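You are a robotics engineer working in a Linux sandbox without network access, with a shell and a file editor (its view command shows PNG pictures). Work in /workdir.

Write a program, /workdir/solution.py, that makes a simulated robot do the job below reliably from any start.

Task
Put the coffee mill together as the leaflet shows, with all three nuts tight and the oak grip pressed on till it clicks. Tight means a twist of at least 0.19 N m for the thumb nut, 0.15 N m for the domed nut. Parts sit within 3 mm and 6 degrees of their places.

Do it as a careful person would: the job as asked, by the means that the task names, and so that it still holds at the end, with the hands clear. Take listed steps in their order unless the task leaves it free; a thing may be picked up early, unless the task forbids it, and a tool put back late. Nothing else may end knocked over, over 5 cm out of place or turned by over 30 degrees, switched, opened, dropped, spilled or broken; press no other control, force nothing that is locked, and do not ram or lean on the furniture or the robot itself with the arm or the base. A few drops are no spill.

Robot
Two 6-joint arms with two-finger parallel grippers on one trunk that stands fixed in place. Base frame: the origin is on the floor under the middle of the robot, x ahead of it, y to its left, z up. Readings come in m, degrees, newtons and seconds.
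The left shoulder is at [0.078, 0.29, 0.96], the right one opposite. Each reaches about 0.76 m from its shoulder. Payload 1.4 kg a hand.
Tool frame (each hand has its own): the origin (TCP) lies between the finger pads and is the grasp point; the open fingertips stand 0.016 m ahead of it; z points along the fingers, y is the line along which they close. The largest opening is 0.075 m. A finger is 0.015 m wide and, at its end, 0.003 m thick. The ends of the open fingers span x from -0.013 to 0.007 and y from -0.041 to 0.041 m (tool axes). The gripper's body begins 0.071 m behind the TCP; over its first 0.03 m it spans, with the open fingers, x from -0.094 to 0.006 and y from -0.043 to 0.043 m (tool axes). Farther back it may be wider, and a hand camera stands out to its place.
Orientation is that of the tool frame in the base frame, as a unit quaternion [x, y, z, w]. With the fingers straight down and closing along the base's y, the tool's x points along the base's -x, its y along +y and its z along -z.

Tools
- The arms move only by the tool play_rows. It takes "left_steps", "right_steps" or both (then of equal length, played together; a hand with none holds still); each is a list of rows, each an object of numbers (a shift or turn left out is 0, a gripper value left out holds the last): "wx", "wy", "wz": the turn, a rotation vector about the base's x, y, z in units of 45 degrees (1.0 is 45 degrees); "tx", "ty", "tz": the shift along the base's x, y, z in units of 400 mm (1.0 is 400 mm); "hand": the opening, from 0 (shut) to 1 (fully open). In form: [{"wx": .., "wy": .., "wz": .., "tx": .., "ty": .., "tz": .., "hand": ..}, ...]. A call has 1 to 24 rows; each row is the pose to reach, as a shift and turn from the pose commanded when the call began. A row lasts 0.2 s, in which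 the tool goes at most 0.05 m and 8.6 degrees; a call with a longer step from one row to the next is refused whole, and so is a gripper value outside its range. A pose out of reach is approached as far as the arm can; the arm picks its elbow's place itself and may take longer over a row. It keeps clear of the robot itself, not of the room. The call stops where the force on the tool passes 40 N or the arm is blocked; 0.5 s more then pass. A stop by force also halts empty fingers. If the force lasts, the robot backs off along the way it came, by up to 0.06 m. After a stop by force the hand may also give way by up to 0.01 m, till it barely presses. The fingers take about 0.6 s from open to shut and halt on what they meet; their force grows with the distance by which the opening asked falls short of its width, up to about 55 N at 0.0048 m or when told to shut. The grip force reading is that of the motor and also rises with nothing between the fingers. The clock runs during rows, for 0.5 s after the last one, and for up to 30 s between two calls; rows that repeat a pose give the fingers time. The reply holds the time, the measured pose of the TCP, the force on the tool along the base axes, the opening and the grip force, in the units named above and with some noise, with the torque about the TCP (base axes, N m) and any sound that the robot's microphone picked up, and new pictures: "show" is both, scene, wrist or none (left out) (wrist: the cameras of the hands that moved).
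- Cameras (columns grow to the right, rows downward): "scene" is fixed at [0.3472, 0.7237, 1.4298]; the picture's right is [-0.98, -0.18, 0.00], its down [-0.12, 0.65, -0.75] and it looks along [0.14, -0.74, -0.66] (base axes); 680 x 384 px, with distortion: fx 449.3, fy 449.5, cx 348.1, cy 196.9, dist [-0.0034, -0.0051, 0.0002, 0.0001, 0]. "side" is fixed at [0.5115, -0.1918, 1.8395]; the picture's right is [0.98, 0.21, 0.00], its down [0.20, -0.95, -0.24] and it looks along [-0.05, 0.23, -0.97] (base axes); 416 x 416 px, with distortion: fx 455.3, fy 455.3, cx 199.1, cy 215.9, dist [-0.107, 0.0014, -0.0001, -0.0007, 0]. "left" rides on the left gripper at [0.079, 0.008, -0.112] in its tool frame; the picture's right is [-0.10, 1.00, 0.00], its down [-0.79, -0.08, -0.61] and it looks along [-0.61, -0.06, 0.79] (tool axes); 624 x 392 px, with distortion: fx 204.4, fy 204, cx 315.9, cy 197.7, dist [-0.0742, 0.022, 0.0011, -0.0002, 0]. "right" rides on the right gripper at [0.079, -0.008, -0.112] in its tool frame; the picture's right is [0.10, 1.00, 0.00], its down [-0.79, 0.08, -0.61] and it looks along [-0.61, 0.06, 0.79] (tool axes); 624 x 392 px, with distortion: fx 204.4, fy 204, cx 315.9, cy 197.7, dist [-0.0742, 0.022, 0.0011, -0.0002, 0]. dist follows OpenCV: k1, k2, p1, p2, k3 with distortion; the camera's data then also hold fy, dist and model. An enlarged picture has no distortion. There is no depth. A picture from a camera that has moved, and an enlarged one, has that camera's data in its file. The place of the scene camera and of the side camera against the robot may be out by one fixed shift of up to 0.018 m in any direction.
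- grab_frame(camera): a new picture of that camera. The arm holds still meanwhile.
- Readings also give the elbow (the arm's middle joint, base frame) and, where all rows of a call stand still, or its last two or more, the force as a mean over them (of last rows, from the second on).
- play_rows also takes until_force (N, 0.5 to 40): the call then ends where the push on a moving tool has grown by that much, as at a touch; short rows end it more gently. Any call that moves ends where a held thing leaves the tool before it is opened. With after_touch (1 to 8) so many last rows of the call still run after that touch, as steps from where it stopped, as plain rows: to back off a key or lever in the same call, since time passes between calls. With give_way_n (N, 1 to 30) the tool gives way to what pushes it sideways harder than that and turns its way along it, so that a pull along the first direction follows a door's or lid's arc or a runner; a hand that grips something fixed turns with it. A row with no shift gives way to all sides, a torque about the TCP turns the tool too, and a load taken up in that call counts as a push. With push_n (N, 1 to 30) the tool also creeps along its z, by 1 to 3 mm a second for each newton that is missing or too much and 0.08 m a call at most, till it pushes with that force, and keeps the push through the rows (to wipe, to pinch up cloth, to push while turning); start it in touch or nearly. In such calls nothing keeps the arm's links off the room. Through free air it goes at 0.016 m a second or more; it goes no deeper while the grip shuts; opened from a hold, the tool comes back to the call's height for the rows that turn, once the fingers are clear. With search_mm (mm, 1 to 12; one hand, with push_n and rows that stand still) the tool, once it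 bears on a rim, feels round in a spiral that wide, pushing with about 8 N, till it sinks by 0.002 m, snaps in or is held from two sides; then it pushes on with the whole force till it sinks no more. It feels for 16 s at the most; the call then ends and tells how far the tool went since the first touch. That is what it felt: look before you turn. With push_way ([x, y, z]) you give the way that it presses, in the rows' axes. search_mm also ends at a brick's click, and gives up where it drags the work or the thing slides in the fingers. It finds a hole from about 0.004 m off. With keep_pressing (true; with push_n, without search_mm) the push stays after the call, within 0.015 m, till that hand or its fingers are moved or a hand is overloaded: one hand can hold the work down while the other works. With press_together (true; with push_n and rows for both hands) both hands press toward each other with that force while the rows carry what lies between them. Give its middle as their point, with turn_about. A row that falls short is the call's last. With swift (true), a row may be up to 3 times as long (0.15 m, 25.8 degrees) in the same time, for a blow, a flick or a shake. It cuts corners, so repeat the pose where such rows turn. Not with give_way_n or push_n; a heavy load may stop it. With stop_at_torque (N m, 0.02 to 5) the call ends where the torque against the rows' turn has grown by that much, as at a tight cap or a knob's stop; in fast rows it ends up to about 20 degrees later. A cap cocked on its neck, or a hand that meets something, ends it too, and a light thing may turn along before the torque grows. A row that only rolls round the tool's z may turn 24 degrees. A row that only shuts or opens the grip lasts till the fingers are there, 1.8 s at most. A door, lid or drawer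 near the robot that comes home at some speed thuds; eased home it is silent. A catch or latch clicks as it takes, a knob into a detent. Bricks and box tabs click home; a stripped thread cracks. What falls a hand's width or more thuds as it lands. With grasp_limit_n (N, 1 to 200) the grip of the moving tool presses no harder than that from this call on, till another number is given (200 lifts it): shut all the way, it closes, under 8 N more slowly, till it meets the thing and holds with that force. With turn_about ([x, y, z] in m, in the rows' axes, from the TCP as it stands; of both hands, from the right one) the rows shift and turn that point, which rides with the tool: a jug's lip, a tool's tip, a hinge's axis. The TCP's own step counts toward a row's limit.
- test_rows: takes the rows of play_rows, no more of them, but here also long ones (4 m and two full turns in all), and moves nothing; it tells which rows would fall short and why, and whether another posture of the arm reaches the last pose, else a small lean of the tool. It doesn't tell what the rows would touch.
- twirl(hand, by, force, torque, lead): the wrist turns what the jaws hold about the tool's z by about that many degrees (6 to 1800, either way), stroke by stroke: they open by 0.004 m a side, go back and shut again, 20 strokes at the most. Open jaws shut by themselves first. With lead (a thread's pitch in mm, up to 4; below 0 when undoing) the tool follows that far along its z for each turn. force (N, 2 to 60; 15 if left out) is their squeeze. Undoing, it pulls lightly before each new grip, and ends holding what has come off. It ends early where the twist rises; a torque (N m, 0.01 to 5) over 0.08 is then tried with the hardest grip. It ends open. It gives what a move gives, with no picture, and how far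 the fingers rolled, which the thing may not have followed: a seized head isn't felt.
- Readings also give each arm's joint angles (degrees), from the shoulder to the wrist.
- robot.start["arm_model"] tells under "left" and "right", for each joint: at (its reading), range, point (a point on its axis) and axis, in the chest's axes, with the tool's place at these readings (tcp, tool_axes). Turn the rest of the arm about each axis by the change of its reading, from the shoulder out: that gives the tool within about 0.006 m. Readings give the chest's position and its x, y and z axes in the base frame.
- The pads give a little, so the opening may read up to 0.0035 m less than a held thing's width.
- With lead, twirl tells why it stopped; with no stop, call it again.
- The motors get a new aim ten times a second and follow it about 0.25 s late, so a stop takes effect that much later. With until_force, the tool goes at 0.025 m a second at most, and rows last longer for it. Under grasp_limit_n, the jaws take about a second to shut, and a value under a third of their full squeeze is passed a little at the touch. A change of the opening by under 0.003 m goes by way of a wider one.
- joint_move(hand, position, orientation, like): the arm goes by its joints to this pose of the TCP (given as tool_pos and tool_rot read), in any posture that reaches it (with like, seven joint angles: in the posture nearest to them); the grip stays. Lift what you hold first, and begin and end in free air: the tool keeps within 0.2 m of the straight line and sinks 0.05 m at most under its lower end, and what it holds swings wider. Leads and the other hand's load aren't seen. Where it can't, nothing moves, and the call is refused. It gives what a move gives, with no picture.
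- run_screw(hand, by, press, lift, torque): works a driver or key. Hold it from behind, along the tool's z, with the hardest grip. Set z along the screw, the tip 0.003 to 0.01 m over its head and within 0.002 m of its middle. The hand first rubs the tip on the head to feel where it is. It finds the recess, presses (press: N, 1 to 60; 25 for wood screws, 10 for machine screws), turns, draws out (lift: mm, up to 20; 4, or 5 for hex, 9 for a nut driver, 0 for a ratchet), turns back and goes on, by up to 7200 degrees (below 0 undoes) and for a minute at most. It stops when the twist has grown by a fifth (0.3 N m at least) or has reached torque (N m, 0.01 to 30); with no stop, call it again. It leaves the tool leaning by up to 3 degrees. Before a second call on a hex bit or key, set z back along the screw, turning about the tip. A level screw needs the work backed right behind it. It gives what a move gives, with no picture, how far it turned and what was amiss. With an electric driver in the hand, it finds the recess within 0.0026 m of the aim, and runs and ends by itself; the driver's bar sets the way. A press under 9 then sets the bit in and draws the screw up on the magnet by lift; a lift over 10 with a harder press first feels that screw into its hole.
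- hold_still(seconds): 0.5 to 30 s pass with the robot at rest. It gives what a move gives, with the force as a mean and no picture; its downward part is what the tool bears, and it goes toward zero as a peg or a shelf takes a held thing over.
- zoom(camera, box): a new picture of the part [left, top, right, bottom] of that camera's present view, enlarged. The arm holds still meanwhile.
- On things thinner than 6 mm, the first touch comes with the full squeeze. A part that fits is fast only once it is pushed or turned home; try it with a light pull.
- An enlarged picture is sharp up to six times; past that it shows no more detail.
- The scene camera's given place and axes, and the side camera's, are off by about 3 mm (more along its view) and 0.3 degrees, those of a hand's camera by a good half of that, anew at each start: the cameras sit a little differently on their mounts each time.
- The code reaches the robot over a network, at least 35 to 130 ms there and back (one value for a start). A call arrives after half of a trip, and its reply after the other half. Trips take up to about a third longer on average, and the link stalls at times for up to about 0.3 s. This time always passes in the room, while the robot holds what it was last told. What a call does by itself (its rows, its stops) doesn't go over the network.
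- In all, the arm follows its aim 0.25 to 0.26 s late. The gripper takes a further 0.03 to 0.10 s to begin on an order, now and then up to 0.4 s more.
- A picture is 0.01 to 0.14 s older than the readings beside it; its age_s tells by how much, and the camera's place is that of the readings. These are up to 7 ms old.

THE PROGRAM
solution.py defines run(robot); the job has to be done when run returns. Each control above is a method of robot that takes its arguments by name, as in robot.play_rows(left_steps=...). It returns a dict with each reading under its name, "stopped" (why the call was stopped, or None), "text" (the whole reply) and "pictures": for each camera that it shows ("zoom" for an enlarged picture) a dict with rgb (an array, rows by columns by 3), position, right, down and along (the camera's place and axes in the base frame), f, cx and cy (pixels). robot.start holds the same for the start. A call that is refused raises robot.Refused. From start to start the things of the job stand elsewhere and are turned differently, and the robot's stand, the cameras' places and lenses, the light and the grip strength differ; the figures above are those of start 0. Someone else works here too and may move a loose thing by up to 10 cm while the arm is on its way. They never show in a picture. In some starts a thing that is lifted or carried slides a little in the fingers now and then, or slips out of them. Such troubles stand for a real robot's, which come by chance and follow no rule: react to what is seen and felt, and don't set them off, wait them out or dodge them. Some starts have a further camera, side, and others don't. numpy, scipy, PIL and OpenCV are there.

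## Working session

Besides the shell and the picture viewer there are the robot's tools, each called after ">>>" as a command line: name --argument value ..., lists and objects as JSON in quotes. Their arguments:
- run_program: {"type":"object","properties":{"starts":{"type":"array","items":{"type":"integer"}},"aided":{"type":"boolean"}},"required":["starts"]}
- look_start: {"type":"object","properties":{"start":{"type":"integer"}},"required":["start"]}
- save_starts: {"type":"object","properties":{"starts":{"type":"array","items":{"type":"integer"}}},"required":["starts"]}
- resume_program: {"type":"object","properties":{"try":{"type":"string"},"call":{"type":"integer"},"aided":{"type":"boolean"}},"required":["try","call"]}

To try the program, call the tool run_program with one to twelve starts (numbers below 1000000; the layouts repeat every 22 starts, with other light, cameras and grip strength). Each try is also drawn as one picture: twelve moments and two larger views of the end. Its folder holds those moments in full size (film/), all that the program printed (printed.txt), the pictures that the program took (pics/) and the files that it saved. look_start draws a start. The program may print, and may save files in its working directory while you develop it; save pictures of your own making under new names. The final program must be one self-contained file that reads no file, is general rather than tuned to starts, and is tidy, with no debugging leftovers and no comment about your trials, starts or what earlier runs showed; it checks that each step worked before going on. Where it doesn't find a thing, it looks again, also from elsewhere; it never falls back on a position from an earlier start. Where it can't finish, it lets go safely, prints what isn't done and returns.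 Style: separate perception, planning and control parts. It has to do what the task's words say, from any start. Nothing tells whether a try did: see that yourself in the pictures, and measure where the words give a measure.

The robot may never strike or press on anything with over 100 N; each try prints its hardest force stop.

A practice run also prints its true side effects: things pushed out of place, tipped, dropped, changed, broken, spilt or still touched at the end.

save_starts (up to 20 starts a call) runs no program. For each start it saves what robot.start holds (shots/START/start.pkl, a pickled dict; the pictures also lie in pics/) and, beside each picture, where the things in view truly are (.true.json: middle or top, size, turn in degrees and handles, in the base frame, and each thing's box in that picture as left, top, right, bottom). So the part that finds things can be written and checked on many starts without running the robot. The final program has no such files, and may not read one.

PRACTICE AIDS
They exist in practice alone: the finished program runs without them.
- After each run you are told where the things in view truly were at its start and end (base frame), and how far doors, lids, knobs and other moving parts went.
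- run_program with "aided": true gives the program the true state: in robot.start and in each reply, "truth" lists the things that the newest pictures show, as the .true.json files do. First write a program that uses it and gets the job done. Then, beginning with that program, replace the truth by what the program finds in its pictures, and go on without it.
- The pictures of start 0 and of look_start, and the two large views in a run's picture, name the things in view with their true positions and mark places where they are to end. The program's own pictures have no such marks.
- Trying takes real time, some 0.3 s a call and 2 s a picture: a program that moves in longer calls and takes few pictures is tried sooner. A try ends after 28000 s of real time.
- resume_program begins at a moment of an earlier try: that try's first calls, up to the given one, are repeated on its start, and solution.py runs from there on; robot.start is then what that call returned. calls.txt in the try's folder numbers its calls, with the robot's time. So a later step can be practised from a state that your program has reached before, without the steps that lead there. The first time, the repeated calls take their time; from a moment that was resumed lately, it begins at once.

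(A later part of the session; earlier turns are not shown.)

```bash
cd /workdir; cat src/g_plan.py
```

```text
from f_detect import *


# ======================================================================================
# Planning
# ======================================================================================

SPARE = 12 * MM
NEVER = np.inf
PARK = (-35, -5, 88, 82, 0, 0)


@cache
def hand_skin(opening_mm):
    parts = [*gripper(Pose(), opening_mm * MM), Body(CAMERA, Pose())]
    return np.concatenate([body.pose(body.shape.skin) for body in parts])


class Relief:
    """How high things stand over each cell of the table, widened by a tight and by a loose margin."""

    def __init__(self, scene, bodies):
        self.heights = scene.strange.copy()
        for body in bodies:
            for solid in body.shape.solids:
                corners = body.pose(solid)
                FLOOR.paint(self.heights, corners, corners[:, 2].max())
        self.tight, self.loose = cv2.dilate(self.heights, disc(1)), cv2.dilate(self.heights, disc(5))

    def room(self, points):
        """The least height of the points above the tight relief, and above what the loose one adds to the table."""
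        cells = FLOOR.index(points)
        loose = self.loose[cells]
        return (points[:, 2] - self.tight[cells]).min(), np.where(loose > TABLE + MM, points[:, 2] - loose, 1).min()

    def hides(self, point, eye):
        ray = np.linspace(point, eye, 30)
        return (ray[:, 2] < self.heights[FLOOR.index(ray)]).any()


def limbs(arm, q):
    """Points along the underside of the forearm and the wrist."""
    _, points, axes = arm.model.chain(q + arm.calibration.bend(q))
    line = np.concatenate([np.linspace(points[2], points[3], 16), np.linspace(points[3], points[4], 6)])
    return arm.calibration.foot(np.concatenate([line + k * axes[2] - 0.045 * UP for k in (-0.035, -0.012, 0.012, 0.035)]))


def posture(arm, tool):
    """The joints for a tool pose and the cost of that posture."""
    q = arm.calibration.joints(tool)
    if q is None:
        return None, NEVER
    margin = np.minimum(q - arm.model.low, arm.model.high - q).min() / DEG
    if margin < 2.5 or q[2] < 19 * DEG:
        return None, NEVER
    return q, 0.4 * np.exp(-margin / 4) + max(0.0, 1 - q[2] / (55 * DEG)) ** 2 * 4 + 0.03 * q[5] ** 2


def rate(arm, tool, opening, relief, shifts=()):
    """The cost of having the hand at a pose, from which it must also reach by the shifts."""
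    q, cost = posture(arm, tool)
    for shift in shifts:
        if cost < NEVER:
            cost += 0.5 * posture(arm, tool.moved(shift))[1]
    if cost == NEVER:
        return NEVER
    tight, loose = relief.room(np.r_[tool(hand_skin(round(opening / MM))), limbs(arm, q)])
    return NEVER if tight < MM else cost + 0.8 * np.clip(1 - loose / (8 * MM), 0, 1)


def standoff(body, tool):
    """The shift back along the fingers that takes them clear above a body."""
    rise = body.pose(body.shape.corners)[:, 2].max() - tool([0, 0, 0.017])[2] + 0.018
    return -tool.R[:, 2] * np.clip(rise / max(-tool.R[2, 2], 0.5), 0.04, 0.1)


def lifted(arm, q, level, skin):
    """Joints on the way from q until the skin lies above the level: straight up, then by shoulder and elbow."""
    path, tool = [q], arm.calibration.tool(q)
    straight = True
    while arm.calibration.tool(path[-1])(skin)[:, 2].min() < level and len(path) < 40:
        higher = posture(arm, tool.moved(UP * 0.015 * len(path)))[0] if straight else None
        straight = higher is not None and higher[2] > 32 * DEG
        rearing = np.clip(np.array([-15, 70]) * DEG - path[-1][1:3], -2.5 * DEG, 1.5 * DEG)
        path.append(higher if straight else path[-1] + np.r_[0, rearing, 0, 0, 0])
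    return path


def route(arm, goal, opening, relief, load, least):
    """Joints on a low way that takes the hand, and the load's points in its frame, clear over everything."""
    skin = hand_skin(round(opening / MM))
    skin = skin if load is None else np.r_[skin, load]
    for level in TABLE + np.arange(least, 0.34, 0.03):
        up, down = lifted(arm, arm.q, level, skin), lifted(arm, goal, level, skin)
        across = arm.between(up[-1], down[-1], 0.012)
        for i, q in enumerate(across):
            tight, loose = relief.room(np.r_[arm.calibration.tool(q)(skin), limbs(arm, q)])
            if min(tight, loose) < (0.014 if 0 < i < len(across) - 2 else 0.006):
                break
        else:
            return up[:0:-2][::-1] + down[:0:-2] + [goal]
    raise Trouble("the arm finds no free way")


def turning(foot, azimuth):
    """The tool's pose round a nut with its foot there."""
    return Pose(foot + 0.0195 * UP, tool_turn(azimuth))


def azimuth_of(tool):
    return np.arctan2(*-tool.R[1::-1, 0])


def longest_run(flags):
    """The slice of the longest unbroken row of true flags."""
    runs = ndimage.find_objects(ndimage.label(flags)[0])
    return max((run for run, in runs), key=lambda run: run.stop - run.start, default=slice(0, 0))


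class Move:
    """An arm takes a thing by a grasp at one of its like poses and brings it to an end pose.

    With a grasp of no width, it draws the thing there under a fingertip."""

    def __init__(self, cost=NEVER, arm=None, thing=None, grasp=None, start=None, end=None):
        self.cost, self.arm, self.thing, self.grasp, self.start, self.end = cost, arm, thing, grasp, start, end


def cheapest(moves):
    return min((move for move in moves if move.cost < NEVER), key=lambda move: move.cost, default=Move())


class Planner:
    """Chooses arms, grasps and places."""

    LANE, TAKEN = 1, 2
    DRAWER_OUT, DRAWER_IN = Pose([0, -0.1855, LEDGE * MM]), Pose([0, -0.102, LEDGE * MM])

    def __init__(self, scene, arms):
        self.scene, self.arms = scene, arms
        self.shunned, self.site = [], None
        self.reserved = np.zeros(FLOOR.shape, np.uint8)

    def relief(self, *left_out):
        return Relief(self.scene, self.scene.without(*left_out))

    def fixed(self):
        """The things that cannot be put aside."""
        return [thing for thing in self.scene.things if thing in self.scene.mill or thing.kind in (RACK, SPINDLE)]

    def box_site(self):
        return self.site or self.scene.box.pose

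    def seat_of(self, thing):
        return next(seat for seat in SEATS if seat.kind is thing.kind and seat not in self.scene.seated)

    def later(self, thing, crowded):
        """The relief when a thing's turn comes, with or without the loose parts that are still there then."""
        turn = max(k for k, seat in enumerate(SEATS) if seat.kind is thing.kind)
        fitted = [seat for seat in SEATS[:turn] if seat.kind is not thing.kind]
        mill = [Body(BOX.shape, self.box_site())] + [Body(seat.kind.shape, self.box_site() @ seat.pose) for seat in fitted]
        left = [other for other in self.scene.loose() if other is not thing and all(other.kind is not seat.kind for seat in fitted)]
        return Relief(self.scene, mill + [other for other in left if crowded or other.kind in (RACK, SPINDLE)])

    def dislike(self, arm, tool):
        """How often an arm has failed near this pose."""
        return sum(other is arm and norm(tool.p - pose.p) < 0.02 and np.abs(tool.R - pose.R).max() < 0.2 for other, pose in self.shunned)

    def taking(self, arm, thing, grasp, pose, relief):
        """The best of the like poses at which to take or leave a thing that stands at the pose."""
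        moves = []
        for like in thing.kind.alike(pose):
            tool = like @ grasp.tool
            if tool.R[2, 2] < -0.4 and abs(tool.R[2, 1]) < (0.55 if thing.kind is HOPPER else 0.13 + grasp.rough * 0.2):
                shifts = standoff(Body(thing.shape, pose), tool), 0.03 * UP
                cost = rate(arm, tool, grasp.width + SPARE, relief, shifts) + 1.2 * (1 + tool.R[2, 2])
                if cost < NEVER:
                    blind = relief.hides(pose(thing.shape.centre), tool(arm.calibration.given_mount.p) + shifts[0] / 2)
                    moves.append(Move(cost + grasp.cost + blind + self.dislike(arm, tool), arm, thing, grasp, like))
        return cheapest(moves)

    def takings(self, thing, relief):
        if any(0.007 < other.pose.p[2] - thing.pose.p[2] < 0.03 and norm((other.centre - thing.centre)[:2]) < thing.shape.radius
               for other in self.scene.loose() if other.shape.radius < 0.025 > thing.shape.radius - 0.01):
            return []
        moves = [self.taking(arm, thing, grasp, thing.pose, relief) for arm in self.arms for grasp in thing.kind.grasps]
        return sorted((move for move in moves if move.cost < NEVER), key=lambda move: move.cost)

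    def places(self, seat, box):
        """The upright like poses of a seat. The crank goes on as the spindle's square stands."""
        if seat.kind is CRANK and SEATS[2] in self.scene.seated:
            return SPINDLE.alike(box @ seat.pose @ upright((0, 0, 0), (self.scene.box.pose.inv() @ self.scene.first(SPINDLE).pose).yaw))
        return seat.kind.alike(box @ seat.pose)[:seat.kind.turns]

    def seating(self, arm, grasp, seat, relief, box):
        """The best of the like poses at which to leave a part in its seat."""
        if seat.kind is DRAWER:
            tool = box @ self.DRAWER_IN @ grasp.tool
            out = box.R @ (self.DRAWER_OUT.p - self.DRAWER_IN.p)
            cost = rate(arm, tool, grasp.width + 8 * MM, relief, [-0.05 * tool.R[:, 2], out + 0.03 * UP])
            if cost < NEVER:
                cost += rate(arm, tool.moved(out), grasp.width, relief) / 2 + 3 * (1 + tool.R[2, 2]) + self.dislike(arm, tool)
            return Move(cost, arm, grasp=grasp, end=box @ self.DRAWER_IN)
        moves = []
        for like in self.places(seat, box):
            tool = like.moved((seat.rest - seat.pose.p[2]) * UP) @ grasp.tool
            if tool.R[2, 2] > -0.4:
                continue
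            rise = (seat.over + 0.014 - seat.rest) * UP
            cost = rate(arm, tool, grasp.width + 8 * MM, relief, [rise, standoff(Body(seat.kind.shape, like), tool)])
            moves.append(Move(2 * cost + 3 * (1 + tool.R[2, 2]) + self.dislike(arm, tool), arm, grasp=grasp, end=like))
        return cheapest(moves)

    def seatings(self, seat, relief, box=None):
        moves = [self.seating(arm, grasp, seat, relief, box or self.scene.box.pose)
                 for arm in self.arms for grasp in seat.kind.grasps if not grasp.rough]
        return sorted((move for move in moves if move.cost < NEVER), key=lambda move: move.cost)

    def direct(self, thing, pose, seatings, relief):
        """The best move that brings a thing from the pose into its seat without putting it down."""
        best = Move()
        for seating in seatings:
            if seating.cost >= best.cost:
                break
            move = self.taking(seating.arm, thing, seating.grasp, pose, relief)
            move.cost, move.end = move.cost + seating.cost, seating.end
            best = cheapest([best, move])
        return best

    def space(self, relief, reserved=0):
        """How far each cell lies from anything that stands on the table, from its edge, or from reserved cells."""
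        free = self.scene.top & (relief.heights < TABLE + MM) & (reserved == 0)
        return cv2.distanceTransform(free.astype(np.uint8), cv2.DIST_L2, 5) * FLOOR.cell

    def spots(self, thing, rests, relief, reserved, toward):
        """Free places on the table for a thing, the handiest first: the poses that it may have at each."""
        space = self.space(relief, reserved)
        edge = cv2.distanceTransform(self.scene.top.astype(np.uint8), cv2.DIST_L2, 5) * FLOOR.cell
        half = np.ptp(rests[-1](thing.shape.corners), axis=0)[:2] / 2
        rows, columns = np.mgrid[:FLOOR.shape[0]:8, :FLOOR.shape[1]:8].reshape(2, -1)
        places, gap = FLOOR.place(rows, columns), space[rows, columns] - half.min()
        away = np.linalg.norm(places - toward.model.base[:2], axis=1)
        liking = (np.abs(away - 0.36) / 0.1 + np.linalg.norm(places - thing.pose.p[:2], axis=1) / 0.25
                  + np.exp(-(gap - half.max() + half.min()) / 0.03) + 3 * np.exp(-(edge[rows, columns] - half.min()) / 0.04))
        chosen = []
        for i in np.argsort(liking):
            if gap[i] < 0.012 or places[i, 0] < 0.2 or any(norm(places[i] - other) < 0.04 for other in chosen):
                continue
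            poses = [upright([*places[i], TABLE], yaw) @ rest for rest in rests
                     for yaw in np.arange(0, 2 * np.pi / (1 if rest.tilt else thing.kind.turns) - 1e-6, np.pi / 6)]
            poses = [pose for pose in poses if space[FLOOR.index(pose(thing.shape.skin[::3]))].min() > 0.01]
            if poses:
                chosen.append(places[i])
                yield poses

    def onward(self, thing, pose, seatings, later):
        """The cost of seating a thing from a pose; where that takes further moves, a guess."""
        cost = self.direct(thing, pose, seatings[:12], later).cost
        if pose.tilt < 0.1 or thing.kind is SPINDLE:
            return min(cost, 8 + 10 * norm(pose.p[:2] - seatings[0].arm.model.base[:2]))
        raising = [grasp for grasp in thing.kind.grasps if grasp.tool.R[2, 2] < -0.6]
        return min(cost, 20, 12 + cheapest(self.taking(arm, thing, grasp, pose, later) for arm in self.arms for grasp in raising).cost)

    def staging(self, thing, takings, relief, reserved=0, drop=2 * MM):
        """The best move that puts a thing down elsewhere, counting the cost of seating it from there."""
        if not takings:
            return Move()
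        later = self.later(thing, True)
        seatings = self.seatings(self.seat_of(thing), self.later(thing, False), self.box_site()) or takings
        standing, *fallen = thing.kind.rests
        rests = fallen if thing.kind is SPINDLE else [standing] + fallen * bool(abs(thing.pose.R[2, 2]) < 0.9)
        best, tried = Move(), 0
        reserved = (reserved | self.reserved) & (self.TAKEN if thing.kind is DRAWER else self.TAKEN | self.LANE)
        for poses in islice(self.spots(thing, rests, relief, reserved, seatings[0].arm), 60):
            for pose in poses:
                first = Move()
                for taking in takings:
                    if taking.cost < first.cost:
                        leaving = self.taking(taking.arm, thing, taking.grasp, pose.moved(drop * UP), relief)
                        first = cheapest([first, Move(taking.cost + leaving.cost, taking.arm, thing, taking.grasp, taking.start, leaving.start)])
                if first.cost < best.cost:
                    onward = self.onward(thing, pose, seatings, later)
                    idle = onward > 8 and first.arm.load is None and norm(pose(thing.shape.centre) - thing.centre) < 0.04
                    first.cost += NEVER if idle else onward
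                    best = cheapest([best, first])
            tried += best.cost < NEVER
            if tried > (3 if best.cost < 8 else 12):
                break
        return best

    def strokes(self, thing, out, space):
        """The free shifts that take a thing against the azimuth out, with their costs, the cheapest first."""
< truncated lines 293-299 >
...bda pair: pair[0])

    @staticmethod
    def bearings(thing, hold, azimuth):
        """Where a fingertip may bear on a thing, with the costs: over its far edge or, if it is light, on its top."""
        along, across, up = ((thing.pose(thing.shape.skin) - hold) @ rot_z(azimuth)).T
        edge = along[(np.abs(across) < 0.007) & (up > -0.005)].max(initial=0)
        return [(hold + (edge + 0.007) * heading(azimuth), 0)] + [(hold, 1)] * (thing.kind not in HOLDS)

    def raking(self, thing, relief):
        """The best stroke by which a fingertip, pressed on a thing, draws it nearer."""
        heights = thing.pose(thing.shape.skin)[:, 2]
        holds = thing.pose(np.array(HOLDS[thing.kind]) * MM) if thing.kind in HOLDS else [[*thing.centre[:2], heights.max()]]
        space = cv2.distanceTransform((relief.heights < heights.min() + MM).astype(np.uint8), cv2.DIST_L2, 5) * FLOOR.cell
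        tips = np.array([(x, y, 0.016) for x in (-0.007, 0.0055) for y in (-0.003, 0.003)])
        best = Move()
        for arm, hold in product(self.arms, np.array(holds)):
            out = np.arctan2(*(hold - arm.model.base)[1::-1])
            shifts = self.strokes(thing, out, space)
            for aside in np.array([0, -12, 12, -24, 24]) * DEG if shifts else ():
                for (point, dislike), lean, roll in product(self.bearings(thing, hold, out + aside), range(30, 73, 4), (-100, -75, 75, 100)):
                    R = tool_turn(out + aside, lean * DEG) @ rot_z(roll * DEG)
                    tool = Pose(point - R @ tips[(tips @ R[2]).argmin()], R)
                    start = dislike + self.dislike(arm, tool) + lean * DEG + abs(aside) + 3 * norm(hold - arm.model.base)
                    if start + shifts[0][0] < best.cost:
                        start += rate(arm, tool, 0, relief, [0.025 * UP, 0.003 * heading(out)]) / 2
                    for cost, shift in shifts:
                        if start + cost < best.cost and all(rate(arm, tool.moved(share * shift), 0, relief) < NEVER for share in (1, 0.5)):
                            best = Move(start + cost, arm, thing, Grasp(thing.pose.inv() @ tool, 0), thing.pose, thing.pose.moved(shift))
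        return best

    def shifting(self, thing, relief, reserved=0):
        """The best move that brings a thing to a handier place."""
        move = self.staging(thing, self.takings(thing, relief), relief, reserved)
        return move if move.arm or thing.kind is SPINDLE else self.raking(thing, relief)

    def setting_down(self, arm):
        """The best way to be rid of what an arm holds."""
        held = Move(0, arm, arm.load, Grasp(arm.hold.inv(), arm.opening + MM, rough=True))
        moves = (self.staging(arm.load, [held], self.relief(arm.load), drop=drop) for drop in (0.002, 0.008, 0.02))
        return next((move for move in moves if move.arm), Move())

    def trace(self, move):
        """The cells that the hand needs low over the table to start a move, and that a drawn thing passes."""
        cells = np.zeros(FLOOR.shape, np.uint8)
        for pose in (move.start, move.end) if move.grasp.width == 0 else (move.start,):
            points = (pose @ move.grasp.tool)(hand_skin(round((move.grasp.width + SPARE) / MM)))
            cells[FLOOR.index(points[points[:, 2] < TABLE + 0.052])] = self.TAKEN
            FLOOR.paint(cells, np.r_[move.start(move.thing.shape.corners), pose(move.thing.shape.corners)], self.TAKEN)
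        return cv2.dilate(cells, disc(4))

    def next_move(self, seat):
        """The move that brings a part nearer to this seat, and whether it ends there."""
        things = self.scene.loose(seat.kind)
        seatings = self.seatings(seat, self.relief(*things))
        if not seatings:
            raise Trouble(f"no arm reaches the place of the {seat.kind.name}")
        reliefs = [self.relief(thing) for thing in things]
        move = cheapest(self.direct(thing, thing.pose, seatings, relief) for thing, relief in zip(things, reliefs))
        if move.cost > seatings[0].cost + (NEVER if move.arm and seat.kind is SPINDLE else 2.5):
            other = cheapest(self.staging(thing, self.takings(thing, relief), relief) for thing, relief in zip(things, reliefs))
            if other.cost + 1.5 < move.cost:
                return other, False
        return move, True

    def lookout(self, arm, busy):
        """Joints from which an arm's camera sees the mill from the side, clear of the busy arm."""
        mill = self.scene.box.pose.p
        taken = np.linspace(busy.model.base, mill, 10)
        best = NEVER, None
        for azimuth in range(PARK[0], 51, 5):
            wrist = arm.model.chain(arm.station([azimuth, *PARK[1:]]))[1][4] - 0.04 * UP
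            facing = np.arctan2(*(mill - wrist)[1::-1])
            apart = np.linalg.norm((taken - wrist)[:, :2], axis=1)
            for aside in range(-30, 31, 15):
                q, cost = posture(arm, Pose(wrist, tool_turn(facing + aside * DEG, 48 * DEG)) @ Pose(arm.model.TOOL))
                cost += abs(aside) / 60 + abs(apart[-1] - 0.48) / 0.05 + max(0.0, 0.33 - apart.min()) / 0.01
                best = min(best, (cost, q), key=lambda option: option[0])
        return best[1]

    def lift_off(self, thing):
        """The shifts that raise a thing from the table, and first draw it out if it lies under the chest."""
        skin = thing.pose(thing.shape.skin)
        short = CHEST.shape.corners[:, 0].max() + 0.012 - skin[:, 0].min()
        if short < 0:
            return [0.03 * UP]
        taken = Relief(self.scene, self.scene.without(thing)).heights > np.maximum(self.scene.strange, TABLE + MM)
        space = cv2.distanceTransform((~taken).astype(np.uint8), cv2.DIST_L2, 5) * FLOOR.cell
        shifts = [heading(a) * short / np.cos(a) + 0.003 * UP for a in np.arange(-70, 71, 10) * DEG]
        shift = max(shifts, key=lambda shift: min(space[FLOOR.index(skin + shift)].min(), 0.01) - 0.03 * norm(shift))
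        return [0.003 * UP, shift, shift + 0.03 * UP]

    def pushing(self, box, relief, way=0.05):
        """The best way to push the drawer home with shut fingers."""
        home = box @ SEATS[0].pose
        out = box.R @ [0, -way, 0]
        return cheapest(Move(rate(arm, home @ push.tool, 0, relief, [out, out + 0.05 * UP]) + 2 * (1 + push.tool.R[2, 2]), arm, grasp=push)
                        for arm in self.arms for push in DRAWER_PUSHES)

    def stroke(self, nut, relief):
        """The arm and the widest range of azimuths through which it can turn a nut at this pose."""
        options = []
        for arm in self.arms:
            azimuths = np.arctan2(*(nut.p - arm.model.base)[1::-1]) + np.arange(100, -101, -10) * DEG
            free = [rate(arm, turning(nut.p, azimuth), 0.034, relief, [0.002 * UP]) < 3 for azimuth in azimuths]
            options.append((arm, azimuths[longest_run(free)]))
        return max(options, key=lambda option: len(option[1]))

    @staticmethod
    def over_nut(arm, nut, azimuths):
        """The tool's pose clear above a nut, at the azimuth that suits the arm best."""
        tools = [turning(nut.pose.p + (2 * nut.shape.centre[2] + 0.006) * UP, azimuth) for azimuth in azimuths]
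        return min(tools, key=lambda tool: posture(arm, tool)[1])

    def bracing(self, arm, turner, azimuths):
        """Where an arm's shut fingers bar the crank's way, and the azimuths that this leaves to the hand on the domed nut."""
        box, crank = self.scene.box.pose, self.scene.first(CRANK)
        relief, posts = self.relief(crank), []
        home = np.arctan2(*(arm.model.base - box.p)[1::-1])
        for way, aside, lean, roll in np.array([*product(range(-80, 81, 20), (-40, -20, 0, 20, 40), (40, 52, 64, 76), (-90, -60, 0, 60, 90))]) * DEG:
            tips = box([0, 0, SHOULDER * MM - 0.004]) + 0.072 * heading(home + way)
            tool = Pose(tips, tool_turn(home + way + np.pi + aside, lean) @ rot_z(roll)) @ Pose([0, 0, -0.016])
            cost = rate(arm, tool, 0, relief, [-0.06 * tool.R[:, 2]])
            posts.append(Move(cost + 0.5 * abs(aside) + 0.5 * np.cos(lean), arm, end=tool))
        tools = [turning(box([0, 0, SPINDLE_TIP * MM - 0.01]), azimuth) for azimuth in azimuths]
        swept = [KDTree(np.r_[tool(hand_skin(36)), limbs(turner, turner.calibration.joints(tool))]) for tool in tools]
        best, left = Move(), []
        for post in sorted(posts, key=lambda post: post.cost):
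            if post.cost >= best.cost:
                break
            points = np.r_[post.end(hand_skin(0)[::3]), limbs(arm, arm.calibration.joints(post.end))]
            low = crank.pose.local(points[points[:, 2] < box.p[2] + 0.23])
            if np.linalg.norm(low[:, :2] - np.clip(low[:, :2], 0, [0.097, 0]), axis=1).min() < 0.02:
                continue
            run = longest_run([tree.query(points, distance_upper_bound=0.025)[0].min() > 0.025 for tree in swept])
            post.cost += (len(azimuths) - len(azimuths[run])) / 5
            if len(azimuths[run]) > 7 and post.cost < best.cost:
                best, left = post, azimuths[run]
        return best, left

    def dragging(self, goal, others):
        """The best grasp by which to slide the box to the goal from among other things."""
        box, moves = self.scene.box, []
        bare = Relief(self.scene, [thing for thing in self.scene.things if thing.kind in (RACK, SPINDLE)])
        relief = Relief(self.scene, others + [Body(STUD_PAIR, box.pose)])
        step = box.pose.step_to(goal)
        for arm in self.arms:
            for grasp in BOX.grasps:
                move = self.taking(arm, box, grasp, box.pose, relief)
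                for share in (0.25, 0.5, 0.75, 1.0):
                    if move.cost < NEVER:
                        tool = box.pose.nudged(step * share) @ grasp.tool
                        move.cost += rate(arm, tool, grasp.width + SPARE, bare, [-0.04 * tool.R[:, 2]]) / 4
                move.end = goal
                moves.append(move)
        return cheapest(moves)

    def slide(self, goal):
        """The poses that the box passes on its way to the goal."""
        start = self.scene.box.pose
        step = start.step_to(goal)
        return [start.nudged(step * share) for share in np.linspace(0, 1, 2 + int(abs(step[5]) / 0.2 + norm(step[:3]) / 0.03))]

    def swept(self, goal, grid=FLOOR):
        """The cells that the box takes on its way to the goal, and the lane that its drawer then needs."""
        cells, poses = np.zeros(grid.shape, np.uint8), self.slide(goal)
        for k, pose in enumerate(poses):
            margin = 0.079 + 0.012 * (k > 0 and norm(poses[0].step_to(goal)) > 0.01)
            grid.paint(cells, pose([(x, y, 0) for x in (-margin, margin) for y in (-margin, margin)]), self.TAKEN)
        grid.paint(cells, goal([(x, y, 0) for x in (-0.062, 0.062) for y in (-0.225, 0)]), self.LANE)
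        return cells

    def passes(self, goal, points):
        """Whether the box gets to the goal, and its drawer into it, clear of the points."""
        gaps = [np.abs(pose.local(points)[:, :2]).max(1).min() for pose in self.slide(goal)]
        lane = np.abs(goal.local(points)[:, :2] - [0, -0.11]) < [0.066, 0.12]
        return min(gaps) > min(gaps[0] - MM, 0.095) and not lane.all(1).any()

    def in_the_way(self, cells, grid=FLOOR):
        return [thing for thing in self.scene.loose() if cells[grid.index(thing.pose(thing.shape.skin[::3]))].any()]

    def workable(self, goal):
        """The cost of fitting the drawer and turning the nuts with the box at the goal."""
        fixed = [thing for thing in self.scene.loose() if thing.kind is RACK] + [Body(BOX.shape, goal)]
        relief = Relief(self.scene, fixed)
        cost = cheapest(self.seatings(SEATS[0], relief, goal)).cost + self.pushing(goal, relief).cost
        if cost < NEVER:
            relief = Relief(self.scene, fixed + [Body(SPINDLE.shape, goal @ SEATS[2].pose)])
            for seat in SEATS:
                if seat.kind in (NUT, DOME):
                    span = len(self.stroke(goal @ seat.pose.moved(0.008 * UP), relief)[1])
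                    cost += NEVER if span < 11 else (21 - span) / 15
        return cost

    def clearing(self, goal):
        """The cost of getting the drawer out of the box's way to the goal."""
        cells, drawers = self.swept(goal) & self.TAKEN, self.scene.loose(DRAWER)
        if not drawers or drawers[0] not in self.in_the_way(cells):
            return 0.0
        self.site, relief = goal, self.relief(*drawers)
        move = self.staging(drawers[0], self.takings(drawers[0], relief), relief, cells)
        self.site = None
        return min(move.cost, 20) / 5

    def work_place(self):
        """The move that slides the box to where the arms can work on it, past as few parts as may be."""
        scene, start = self.scene, self.scene.box.pose
        coarse = Grid(FLOOR.low, FLOOR.high, 4 * FLOOR.cell)
        high = (Relief(scene, scene.loose(RACK)).heights > TABLE + MM).astype(np.uint8)
        held = np.pad(FLOOR.place(*np.nonzero(high - cv2.erode(high, disc(1)))), ((0, 0), (0, 1)), constant_values=TABLE)
        off = ~scene.top[::4, ::4]
        bases = np.array([arm.model.base[:2] for arm in self.arms])
        places = [start.p[:2]] + [(x, y) for x in np.arange(0.26, 0.47, 0.02) for y in np.arange(-0.36, 0.37, 0.03)]
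        options = []
        for place in places:
            near, far = np.sort(np.linalg.norm(bases - place, axis=1))
            if 0.29 < near < 0.4 and far < 0.68:
                for turn in np.arange(-180, 180, 15) * DEG:
                    goal = upright([*place, TABLE], start.yaw + turn)
                    cells = self.swept(goal, coarse)
                    foot = coarse.index(goal([(x, y, 0) for x in (-0.07, 0, 0.07) for y in (-0.07, 0, 0.07)]))
                    if not off[foot].any() and off[cells == self.TAKEN].mean() < 0.12 and self.passes(goal, held):
                        cost = (0.5 * len(self.in_the_way(cells, coarse)) + 0.5 * abs(turn) + 3 * norm(goal.p - start.p)
                                + 6 * max(0.0, far - 0.5) + 12 * max(0.0, near - 0.36))
                        options.append((cost, goal))
        moves = []
        for cost, goal in sorted(options, key=lambda option: option[0]):
            if cost > cheapest(moves).cost + 0.5 or len(moves) > 14:
                break
            cost += self.workable(goal)
            if cost < cheapest(moves).cost + 1.5:
                move = self.dragging(goal, self.fixed()[1:]) if norm(start.step_to(goal)) > 0.01 else Move(-0.5, end=goal)
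                move.cost += cost
                if move.cost < NEVER:
                    moves.append(move)
        best = Move()
        for move in sorted(moves, key=lambda move: move.cost):
            if move.cost + 0.5 < best.cost:
                move.cost += self.clearing(move.end)
                best = cheapest([best, move])
        return best
```

```bash
cd /workdir; cat src/h_arm.py src/c_parts.py
```

```text
from g_plan import *


# ======================================================================================
# Control: one arm
# ======================================================================================

class Lost(Trouble):
    """A thing is not where it was thought to be."""

    def __init__(self, thing):
        super().__init__(f"the {thing.kind.name} is not where it was")
        self.thing = thing


def paces(step, pace):
    """How many rows a shift and turn take."""
    return int(max(norm(step[:3]), norm(step[3:]) / (170 * DEG)) / pace) + 1


class Arm:
    """Moves an arm and takes its pictures.

    The joints trail their aims by their friction, so each aim leads its goal in the way of travel."""

    FRICTION = np.array([0.23, 0.65, 0.35, 0.15, 0.22, 0.22]) * DEG
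    WIDEST = 0.075
    SHORT = "out of reach"

    def __init__(self, robot, side):
        self.robot, self.side = robot, side
        self.calibration = Calibration(side, robot.start)
        self.model = self.calibration.arm
        self.lens = robot.start["pictures"][side]
        self.load, self.hold, self.width = None, None, 0.0
        self.read(robot.start)
        self.goal = self.aim = self.q

    def read(self, reply):
        self.reply = reply
        self.q = self.model.joints(reply)
        self.opening = reply[self.side + "_opening"]
        self.force = np.array(reply[self.side + "_force"])
        self.twist = reply[self.side + "_ft_torque"][2]
        if self.load:
            if self.opening < 0.5 * self.width:
                status(self, 'SLIPPED')
                thing, self.load = self.load, None
                self.lose_aim()
                raise Lost(thing)
            self.load.pose = self.tool @ self.hold

    def call(self, name, **arguments):
        try:
            return getattr(self.robot, name)(**arguments)
        except self.robot.Refused as refusal:
            self.lose_aim()
            raise Trouble(f"the robot refused: {refusal}") from refusal

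    @property
    def tool(self):
        return self.calibration.tool(self.q)

    @property
    def wanted(self):
        return self.calibration.tool(self.goal)

    def station(self, degrees):
        """Joint angles that are given for the right arm, mirrored for the left."""
        return np.array(degrees) * DEG * [self.model.sign, 1, 1, 1, self.model.sign, self.model.sign]

    def between(self, a, b, pace):
        """Joint angles from a to b, in steps no longer than the pace."""
        n = max(paces(self.model.jacobian(q) @ (b - a), pace) for q in (a, (a + b) / 2, b))
        return [a + (b - a) * k / n for k in range(1, n + 1)]

    def play(self, path, opening=None, pace=0.045, rest=1, touching=False, **options):
        """Run through a list of joint goals. Returns why the robot stopped early, or None."""
        moving = np.ptp([self.goal, *path], axis=0) > 0.04 * DEG
        longest = 0.144 if options.get("swift") else 0.048
        aims, lead = [self.aim], np.zeros(6)
        for goal in path or [self.goal]:
            lead = np.sign(goal - self.goal) * self.FRICTION * moving
            if len(aims) == 1 and pace < 0.02:
                aims += self.between(self.aim, self.goal + lead, longest)
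            for q in self.between(self.goal, goal, pace):
                aims += self.between(aims[-1], q + lead, longest)
            self.goal = goal
        aims = aims[1:] + aims[-1:] * rest
        for first in range(0, len(aims), 24):
            origin, rows = self.model.forward(self.aim), []
            for self.aim in aims[first:first + 24]:
                step = origin.step_to(self.model.forward(self.aim)) / np.repeat([0.4, 45 * DEG], 3)
                rows.append(dict(zip(("tx", "ty", "tz", "wx", "wy", "wz"), step.tolist())))
                if opening is not None:
                    rows[-1]["hand"] = float(np.clip(opening / self.WIDEST, 0, 1))
            self.read(self.call("play_rows", **{self.side + "_steps": rows}, **options))
            stop = self.reply["stopped"] or (self.SHORT if self.SHORT in self.reply["text"] else None)
            if stop:
                status(self, 'STOP')
                if self.load:
                    self.read(self.call("hold_still", seconds=1.0))
                self.lose_aim()
                return stop
        if not touching:
            miss = self.q - self.goal
            self.aim = self.aim + np.where(np.abs(miss) > self.FRICTION, miss, 0.5 * miss * moving)
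            self.goal = self.q
        return None

    def lose_aim(self):
        self.goal = self.aim = self.q

    def line(self, *poses, pace=0.04, **options):
        """Carry the tool along straight lines."""
        path, here = [], self.wanted
        for pose in poses:
            step = here.step_to(pose)
            n = paces(step, pace)
            path += [self.calibration.joints(here.nudged(step * k / n)) for k in range(1, n + 1)]
            here = pose
        if any(q is None for q in path):
            raise Trouble("the arm does not reach")
        return self.play(path, pace=1.1 * pace, **options)

    def settle(self, pose, within, pace):
        """Go to a pose in free air, and once or twice more if the tool comes to rest off it."""
        for _ in range(3):
            self.line(pose, pace=pace)
            if norm(self.tool.p - pose.p) < within:
                return

    def wrist_step(self, point, shift, turn):
        """The change of the wrist's joints that shifts a point sideways and turns it about the upright."""
        J = (carry(point - self.tool.p) @ self.model.jacobian(self.q))[[0, 1, 5], 3:] * [[1], [1], [0.05]]
        return np.r_[0, 0, 0, np.linalg.solve(J.T @ J + 5e-5 * np.eye(3), J.T @ [*shift[:2], 0.05 * turn])]

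    def nudge(self, point, shift, turn=0.0, **options):
        """Make a small move with the wrist, whose friction is least."""
        return self.play([self.goal + self.wrist_step(point, shift, turn)], **options)

    def grip(self, opening, force=200, touching=True):
        return self.play([], opening, touching=touching, grasp_limit_n=force)

    def view(self, picture):
        return View.of(picture, self.calibration.camera(self.q), gripper(self.tool, self.opening))

    def look(self, points=None, most=6.0):
        """A picture, enlarged to the points if there are any."""
        if points is None:
            return self.view(self.call("grab_frame", camera=self.side)["pictures"][self.side])
        size = np.array(self.lens["rgb"].shape[1::-1])
        c = self.calibration.camera(self.q).local(points)
        c = np.clip(c[:, :2] / np.maximum(c[:, 2:], 0.02), -1.6, 1.6)
        square = (c ** 2).sum(1, keepdims=True)
        k1, k2 = self.lens["dist"][:2]
        pixels = np.clip(c * (1 + k1 * square + k2 * square ** 2) * self.lens["f"] + [self.lens["cx"], self.lens["cy"]], 0, size)
        box = size * np.clip((np.ptp(pixels, axis=0) / size).max(), 1 / most, 1)
        corner = np.clip((pixels.min(0) + pixels.max(0) - box) / 2, 0, size - box)
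        return self.zoom([int(x) for x in (*corner, *(corner + box))])

    def zoom(self, box):
        return self.view(self.call("zoom", camera=self.side, box=box)["pictures"]["zoom"])
from b_shapes import *


# ======================================================================================
# The parts of the mill (mm; each origin lies at the middle of the foot)
# ======================================================================================

TABLE = 0.74
LEDGE, LINTEL, POCKET, LID, STUD_TIP = 13.4, 55.3, 78.2, 87.5, 152.8
STUDS = (-54, 54)
PIN = 87.3


def box_shape():
    shape = Shape().block((-73.8, 73.8), (-77, 73.8), (0, LEDGE), 0.7, 0.5, 0.4).block((-45, 45), (55, 65), (LEDGE, LINTEL))
    shape.frame((-65, 65), (-65, 65), LID).circle(24.35, LID).circle(4.15, POCKET + 0.7)
    shape.turned([(34.5, LID, 0), (24.35, LID, 0), (24.35, POCKET, 0), (0, POCKET, 0)])
    shape.line([(-45, -65, LEDGE), (-45, -65, LINTEL), (45, -65, LINTEL), (45, -65, LEDGE)], 0.7)
    shape.line([(x, y, LEDGE) for x, y in ((-45, -65), (-65, -65), (-65, 65), (65, 65), (65, -65), (45, -65))], 0.3)
    shape.line([(x, -65.4, z) for x, z in ((-28, 67), (28, 67), (28, 82.1), (-28, 82.1), (-28, 67))])
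    for k in (-1, 1):
        shape.block((45 * k, 65 * k), (-65, 65), (LEDGE, LINTEL))
        shape.block((25.3 * k, 65 * k), (-65, 65), (LINTEL, LID)).block((-65, 65), (25.3 * k, 65 * k), (LINTEL, LID))
        for y in (-65, 65):
            shape.line([(65 * k, y, LEDGE), (65 * k, y, LID)], 0.7)
        shape.line([(x, y * k, LID) for x, y in ((-4.5, 24.3), (-4.5, 29.4), (4.5, 29.4), (4.5, 24.3))], 1, 1)
        shape.frame((-10.7, 10.7), (11.6 * k, 17.2 * k), POCKET + 0.7, 1, 2)
    for x in STUDS:
        shape.turned([(2.8, LID, 0), (2.8, 138, 1), (3, 138.1, 0), (3, 151.1, 0), (2, STUD_TIP, 1), (0, STUD_TIP, 0)], (x, 0), 1)
    return shape


def drawer_shape():
    shape = Shape().block((-50, 50), (-7.5, 0), (0, 46), 1, 0.5, 0.5).block((-37.7, 37.7), (0, 115.6), (0, 4.5))
    shape.block((-37.7, 37.7), (0, 7.1), (0, 40.1)).block((-37.7, 37.7), (109.7, 116.1), (0, 40.1))
    shape.frame((-37.7, 37.7), (7.1, 109.7), 40.1, 0.8).frame((-37.7, 37.7), (7.1, 109.7), 4.5, 0.2)
    shape.line([(-40, 116.2, 40.1), (40, 116.2, 40.1)], 0.7).line([(-40, 117.1, 0), (40, 117.1, 0)], 0.3)
    for k in (-1, 1):
        shape.block((37.7 * k, 44.7 * k), (0, 115.6), (0, 40.1))
        shape.line([(44.7 * k, 0, 40.1), (44.7 * k, 111, 40.1)]).line([(44.7 * k, 0, 0), (44.7 * k, 111, 0)], 0.5)
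    return with_knob(shape)


def with_knob(shape):
    knob = Shape().turned([(0, 0, 0), (3.75, 0, 0), (3.75, 7.6, 0)], outline=1)
    knob.turned([(0, 7.6, 0), (8.5, 7.6, 1), (8.5, 18.9, 0.7), (5, 21.8, 0.5), (0, 21.8, 0)], outline=1)
    return shape.attach(knob, Pose(np.array([0, -7.5, 22]) * MM, rot_x(np.pi / 2)))


def ring_shape():
    shape = Shape().turned([(15.95, 0, 0.7), (21.1, 0, 0.2), (24.03, 1.95, 0.3), (24.03, 19.1, 1), (23, 20.1, 0.4),
                            (20.42, 20.1, 1), (15.95, 0, 0)])
    for k in (-1, 1):
        shape.block((-3.95, 3.95), (23.6 * k, 28.7 * k), (2, 8.4))
        shape.line([(x, y * k, 8.4) for x, y in ((-3.95, 23.7), (-3.95, 28.7), (3.95, 28.7), (3.95, 23.7))], 1, 1)
        for x in (-3.95, 3.95):
            shape.line([(x, 28.7 * k, 2), (x, 28.7 * k, 8.4)], 0.7, 1).line([(x, 23.7 * k, 2), (x, 23.7 * k, 8.4)], 0.5, 1)
    return shape


def tube(radius, bore, height, chamfer):
    return Shape().turned([(bore, 0, 0.3), (radius - 0.3, 0, 0.6), (radius, 0.4, 0), (radius, height - chamfer, 0.5),
                           (radius - 0.6, height, 1), (bore, height, 1), (bore, 0, 0)])


def spindle_shape():
    shape = Shape().turned([(0, 0, 0), (2.5, 0, 0), (4.05, 2, 0), (4.05, 15.8, 0), (14.35, 15.8, 0.7), (8.05, 35.6, 0.7), (0, 35.6, 0)], outline=1)
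    shape.turned([(6, 35.6, 0.5), (6, 122.2, 0.5), (5.5, 122.7, 0.5), (0, 122.7, 0)], outline=1)
    return with_square(shape)


def with_square(shape):
    shape.block((-3.4, 3.4), (-3.4, 3.4), (122.7, 132.2), 1, 1, 0.5)
    return shape.turned([(2.95, 132.2, 0), (2.95, 143.8, 0), (2, 145, 0.7), (0, 145, 0)], outline=1)


class Grasp:
    """The tool's pose in a part's frame, the width between the fingers, and how little it is liked.

    A rough grasp serves to move a part about the table, but not to fit it."""

    def __init__(self, tool, width, cost=0.0, rough=False):
        self.tool, self.width, self.cost, self.rough = tool, width, cost, rough


def pinches(tips, width, azimuths=(0,), leans=range(-30, 51, 10), slant=0, cost=0.0, rough=False):
    """Grasps whose fingertips reach down to a point (mm, degrees)."""
    grasps = []
    for azimuth in azimuths:
        R = rot_x(slant * DEG) @ tool_turn(azimuth * DEG)
        for lean in np.array(leans) * DEG:
            pad = np.array(tips) - R[:, 2] * (7 * np.cos(lean) + 6 * abs(np.sin(lean)))
            grasps.append(Grasp(Pose(pad * MM, R @ rot_y(-lean)) @ Pose([0, 0, -10 * MM]), width * MM, cost, rough))
    return grasps


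class Kind:
    """A sort of part. It looks the same in so many turns about its axis, and is held with a squeeze (N).

    Its rests are the ways in which it can lie on a level plane, the first one on its foot."""

    ROUND = 24

    def __init__(self, name, shape, grasps=(), turns=ROUND, squeeze=20, count=1, reversible=False):
        self.name, self.shape, self.grasps = name, shape, list(grasps)
        self.turns, self.squeeze, self.count = turns, squeeze, count
        self.rests = [self.resting(np.eye(3))]
        self.likes = [upright((0, 0, 0), 2 * np.pi * k / turns) for k in range(turns)]
        if reversible:
            self.likes += [Pose(2 * shape.centre * UP, rot_x(np.pi)) @ like for like in self.likes]

    def alike(self, pose):
        return [pose @ like for like in self.likes]

    def resting(self, R):
        return Pose([*-(R @ self.shape.centre)[:2], -(self.shape.corners @ R[2]).min()], R)

    def may_lie(self, R, point, width, leans=range(-40, 51, 10)):
        """Add a rest, and grasps across it round a point of the part (mm)."""
        rest = self.resting(R)
        x, y, z = rest(np.array(point) * MM) / MM
        self.rests.append(rest)
        self.grasps += [Grasp(rest.inv() @ grasp.tool, grasp.width, 0.3)
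                        for grasp in pinches((x, y, max(z - 8, 2.5)), width, ALONG, leans)]

    def settled(self, pose, level=TABLE):
        """The pose nearest to this one in which the part rests on a level."""
        up = max((rest.R[2] @ like.R for rest in self.rests for like in self.likes), key=lambda up: up @ pose.R[2])
        R = pose.R @ Rotation.align_vectors([pose.R[2]], [up])[0].as_matrix()
        return self.resting(R).moved([*pose(self.shape.centre)[:2], level])


class Thing(Body):
    """A part at a pose. Its merit tells how surely it was recognised."""

    def __init__(self, kind, pose):
        super().__init__(kind.shape, pose)
        self.kind, self.merit = kind, 1.0


ALONG, ACROSS = (0, 180), (90, 270)
MILD = range(-20, 31, 10)
BOX = Kind("box", box_shape(), [
    grasp for azimuth in range(0, 360, 90) for k in (-1, 1)
    for grasp in pinches(rot_z(azimuth * DEG) @ [-3, 43.5 * k, 77], 43, [azimuth], range(-10, 41, 10))], 1, 200)
DRAWER = Kind("drawer", drawer_shape(), (
    pinches((0, -0.2, 27), 14.6, ALONG, MILD) + pinches((0, 113, 22), 7, ALONG, MILD, cost=0.5)
    + pinches((41.2, 45, 22), 7, ACROSS, MILD, cost=0.2) + pinches((-41.2, 45, 22), 7, ACROSS, MILD, cost=0.2)), 1, 200)
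RACK = Kind("rack", Shape().block((-74, 74), (-26.5, 26.5), (0, 22), 1, 0.5, 0.7)
            .circle(8, 22, 0.5, (-50, 0)).circle(8, 22, 0.5).circle(8, 22, 0.5, (50, 0)), turns=2)
RACK_HOLES = [Pose(np.array([x, 0, 7]) * MM) for x in (-50, 0, 50)]
RING = Kind("ring burr", ring_shape(), [grasp for azimuth in range(0, 180, 15) for grasp in pinches(
    (0, 0, 12), 47, [azimuth], MILD, cost=0.5 * np.cos(azimuth * DEG) ** 8)]
    + pinches((0, 0, 10), 47, range(0, 180, 15), (40, 50), rough=True), 2, 35)
SPINDLE = Kind("spindle", spindle_shape(), pinches((0, 0, 97), 12, range(0, 90, 15), range(-30, 61, 10)), 4, 200)
SPACER = Kind("spacer", tube(7.45, 3.3, 42.2, 0.5),
              pinches((0, 0, 20), 15) + pinches((0, 0, 29), 15, leans=(54, 57, 60), rough=True)
              + pinches((-2, 0, 35), 15, leans=(62, 64), cost=0.5, rough=True), count=2, reversible=True)
HOPPER = Kind("hopper", Shape().turned([(25.8, 0, 0.5), (28.9, 0, 0.5), (28.9, 10.7, 0.5), (43.05, 41, 1), (39.72, 41, 1),
                                        (21.4, 10.6, 0.7), (25.8, 9, 0), (25.8, 0, 0)]),
              pinches((0, 34.8, 28.6), 4.5, ALONG, range(-30, 41, 10), slant=-28), squeeze=200)
BRIDGE = Kind("bridge", Shape().block((-66, 66), (-12, 12), (0, 11.9), 1, 0.3, 0.7)
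              .turned([(6.35, 11.9, 0), (10.55, 11.9, 0.7), (10.55, 16, 1), (6.35, 16, 1), (6.35, 11.9, 0)])
              .circle(3.6, 11.9, 1, (STUDS[0], 0)).circle(3.6, 11.9, 1, (STUDS[1], 0)),
              [grasp for x in (0, -18, 18, -40) for grasp in pinches((x, 0, 2.5), 24, cost=(x / 35) ** 2)], 2, 200)
NUT = Kind("thumb nut", tube(11.95, 3.35, 12.05, 1.15), pinches((0, 0, 3), 24.5), count=2)
SPRING = Kind("spring", Shape().turned([(7.4, 0, 0), (8.3, 0.4, 0.5), (8.68, 1.3, 0), (8.68, 14.7, 0), (8.3, 15.6, 0), (7.4, 16, 0),
                                        (6.6, 15.6, 0.3), (6.2, 14.7, 0), (6.2, 1.3, 0), (7.4, 0, 0)], outline=1),
              pinches((0, 0, 7), 18), squeeze=15, reversible=True)
WHEEL = Kind("grind wheel", tube(20.47, 6.46, 12.1, 0.85), pinches((0, 0, 3), 41))
COLLAR = Kind("collar", tube(13.07, 6.47, 10.1, 0.5), pinches((0, 0, 2.5), 26))
CRANK = Kind("crank", Shape().block((-11.1, 97), (-9.5, 9.5), (0, 11.5), 1, 0.3, 0.7).frame((-4, 4), (-4, 4), 11.5, 1, 1.5)
             .turned([(4, 11.5, 0.3), (4, 33, 0), (2.65, 34.7, 1), (0, 34.7, 0)], (PIN, 0), 1),
             [grasp for x in (15, 35, 60) for grasp in pinches((x, 0, 2.5), 19, ALONG, cost=((x - 30) / 35) ** 2)], 1, 200)
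DOME = Kind("domed nut", Shape().turned([(0, 0, 0), (12.4, 0.3, 0.5), (12.4, 13.5, 0.5), (11.1, 15, 0.7), (10.6, 17, 0), (9.2, 19.8, 0),
                                         (5.6, 22.1, 0), (3, 23, 0), (0, 23.4, 0)], outline=1), pinches((0, 0, 3), 24.8))
GRIP = Kind("oak grip", Shape().turned([(0, 0, 0), (10.57, 0, 0.7), (12.18, 8.3, 0), (13.5, 16.6, 0), (13.42, 24, 0.7), (13.3, 29.8, 0),
                                        (10.98, 35.15, 0.7), (0, 36.4, 0)], outline=1), pinches((0, 0, 14), 26.6), squeeze=200)
KINDS = (BOX, DRAWER, RACK, HOPPER, BRIDGE, CRANK, RING, WHEEL, SPINDLE, GRIP, NUT, COLLAR, DOME, SPRING, SPACER)
KIT = [kind for kind in KINDS for _ in range(kind.count)]

# Colours as tints: the logarithms of red to green, of blue to green and of green.
COLOURS = {BOX: (0.30, -0.20, 4.1), DRAWER: (0.18, -0.25, 4.7), RACK: (0.2, -0.3, 4.9), HOPPER: (0.34, -0.37, 4.1),
           BRIDGE: (0.02, 0.01, 4.1), CRANK: (0, 0, 4.2), RING: (-0.04, -0.05, 4.4), WHEEL: (0.02, 0.01, 4.1),
           SPINDLE: (0.06, -0.10, 4.7), GRIP: (0.27, -0.37, 4.6), NUT: (0.19, -0.68, 4.55), COLLAR: (0.02, -0.04, 5.2),
           DOME: (-0.02, -0.03, 4.8), SPRING: (0.01, -0.02, 4.85), SPACER: (0.12, -0.6, 4.4)}

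# Points on the brass plate and the brass knob, which tell the front from the back.
BRASS = (0.2, -0.6, 4.55)
FRONTS = {BOX: np.array([*product(range(-22, 23, 4), [-66], (71, 78))]) * MM,
          DRAWER: np.array([(8.8 * np.sin(a), y, 22 + 8.8 * np.cos(a)) for a in (-0.8, -0.4, 0, 0.4, 0.8) for y in (-18, -21, -24)]) * MM}

SPACER.may_lie(rot_y(90 * DEG), (0, 0, 24), 15)
SPINDLE.may_lie(rot_y(94.5 * DEG), (0, 0, 100), 12)
SPRING.may_lie(rot_y(90 * DEG), (0, 0, 10), 18)
GRIP.may_lie(rot_y(90 * DEG), (0, 0, 21), 27)
DOME.may_lie(rot_y(90 * DEG), (0, 0, 10), 24.8)

# Where a fingertip can hook over the heavy parts to draw them over the table.
HOLDS = {BRIDGE: [(x, 0, 11.9) for x in (-42, -24, 24, 42)], CRANK: [(x, 0, 11.5) for x in (10, 35, 60)]}

SPINDLE_TOP, KNOB = with_square(Shape()), with_knob(Shape())
STUD_PAIR = Shape()
for stud in STUDS:
    STUD_PAIR.turned([(3, LID, 0), (3, STUD_TIP, 0), (0, STUD_TIP, 0)], (stud, 0))
DRAWER_PUSHES = pinches((0, -33, 14), 0, ALONG, range(-20, 41, 10))


class Seat:
    """Where a part belongs in the box's frame (mm).

    Its foot comes down from over everything, finds an opening at each gate, and is let go at rest."""

    def __init__(self, kind, place, gates=(), over=0, rest=None, play=0.6, twist=0.0):
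        self.kind, self.pose = kind, Pose(np.array(place) * MM)
        self.gates, self.over = np.array(gates) * MM, max((over, *gates)) * MM
        self.rest, self.play, self.twist = (rest or place[2]) * MM, play * MM, twist


SHOULDER, SQUARE, SPINDLE_TIP = 184.5, 194, 206.8
SEATS = (
    Seat(DRAWER, (0, -65, LEDGE)),
    Seat(RING, (0, 0, POCKET), [LID], play=0.7),
    Seat(SPINDLE, (0, 0, 61.8), [POCKET], over=98.3),
    *(Seat(SPACER, (x, 0, LID), [STUD_TIP]) for x in STUDS),
    Seat(HOPPER, (0, 0, LID), [98.3], over=SPINDLE_TIP, play=1.0),
    Seat(BRIDGE, (0, 0, 129.6), [SHOULDER, STUD_TIP], over=SPINDLE_TIP),
    *(Seat(NUT, (x, 0, 141.5), [STUD_TIP], rest=147, twist=0.29) for x in STUDS),
    Seat(SPRING, (0, 0, 145.5), [SHOULDER], over=SPINDLE_TIP),
    Seat(WHEEL, (0, 0, 161.5), [SHOULDER], over=SPINDLE_TIP),
    Seat(COLLAR, (0, 0, 173.5), [SHOULDER], over=SPINDLE_TIP),
    Seat(CRANK, (0, 0, SHOULDER), [SPINDLE_TIP, SQUARE]),
    Seat(DOME, (0, 0, 196), [SPINDLE_TIP], rest=201, twist=0.28),
    Seat(GRIP, (PIN, 0, 196), [219], rest=203),
)
```

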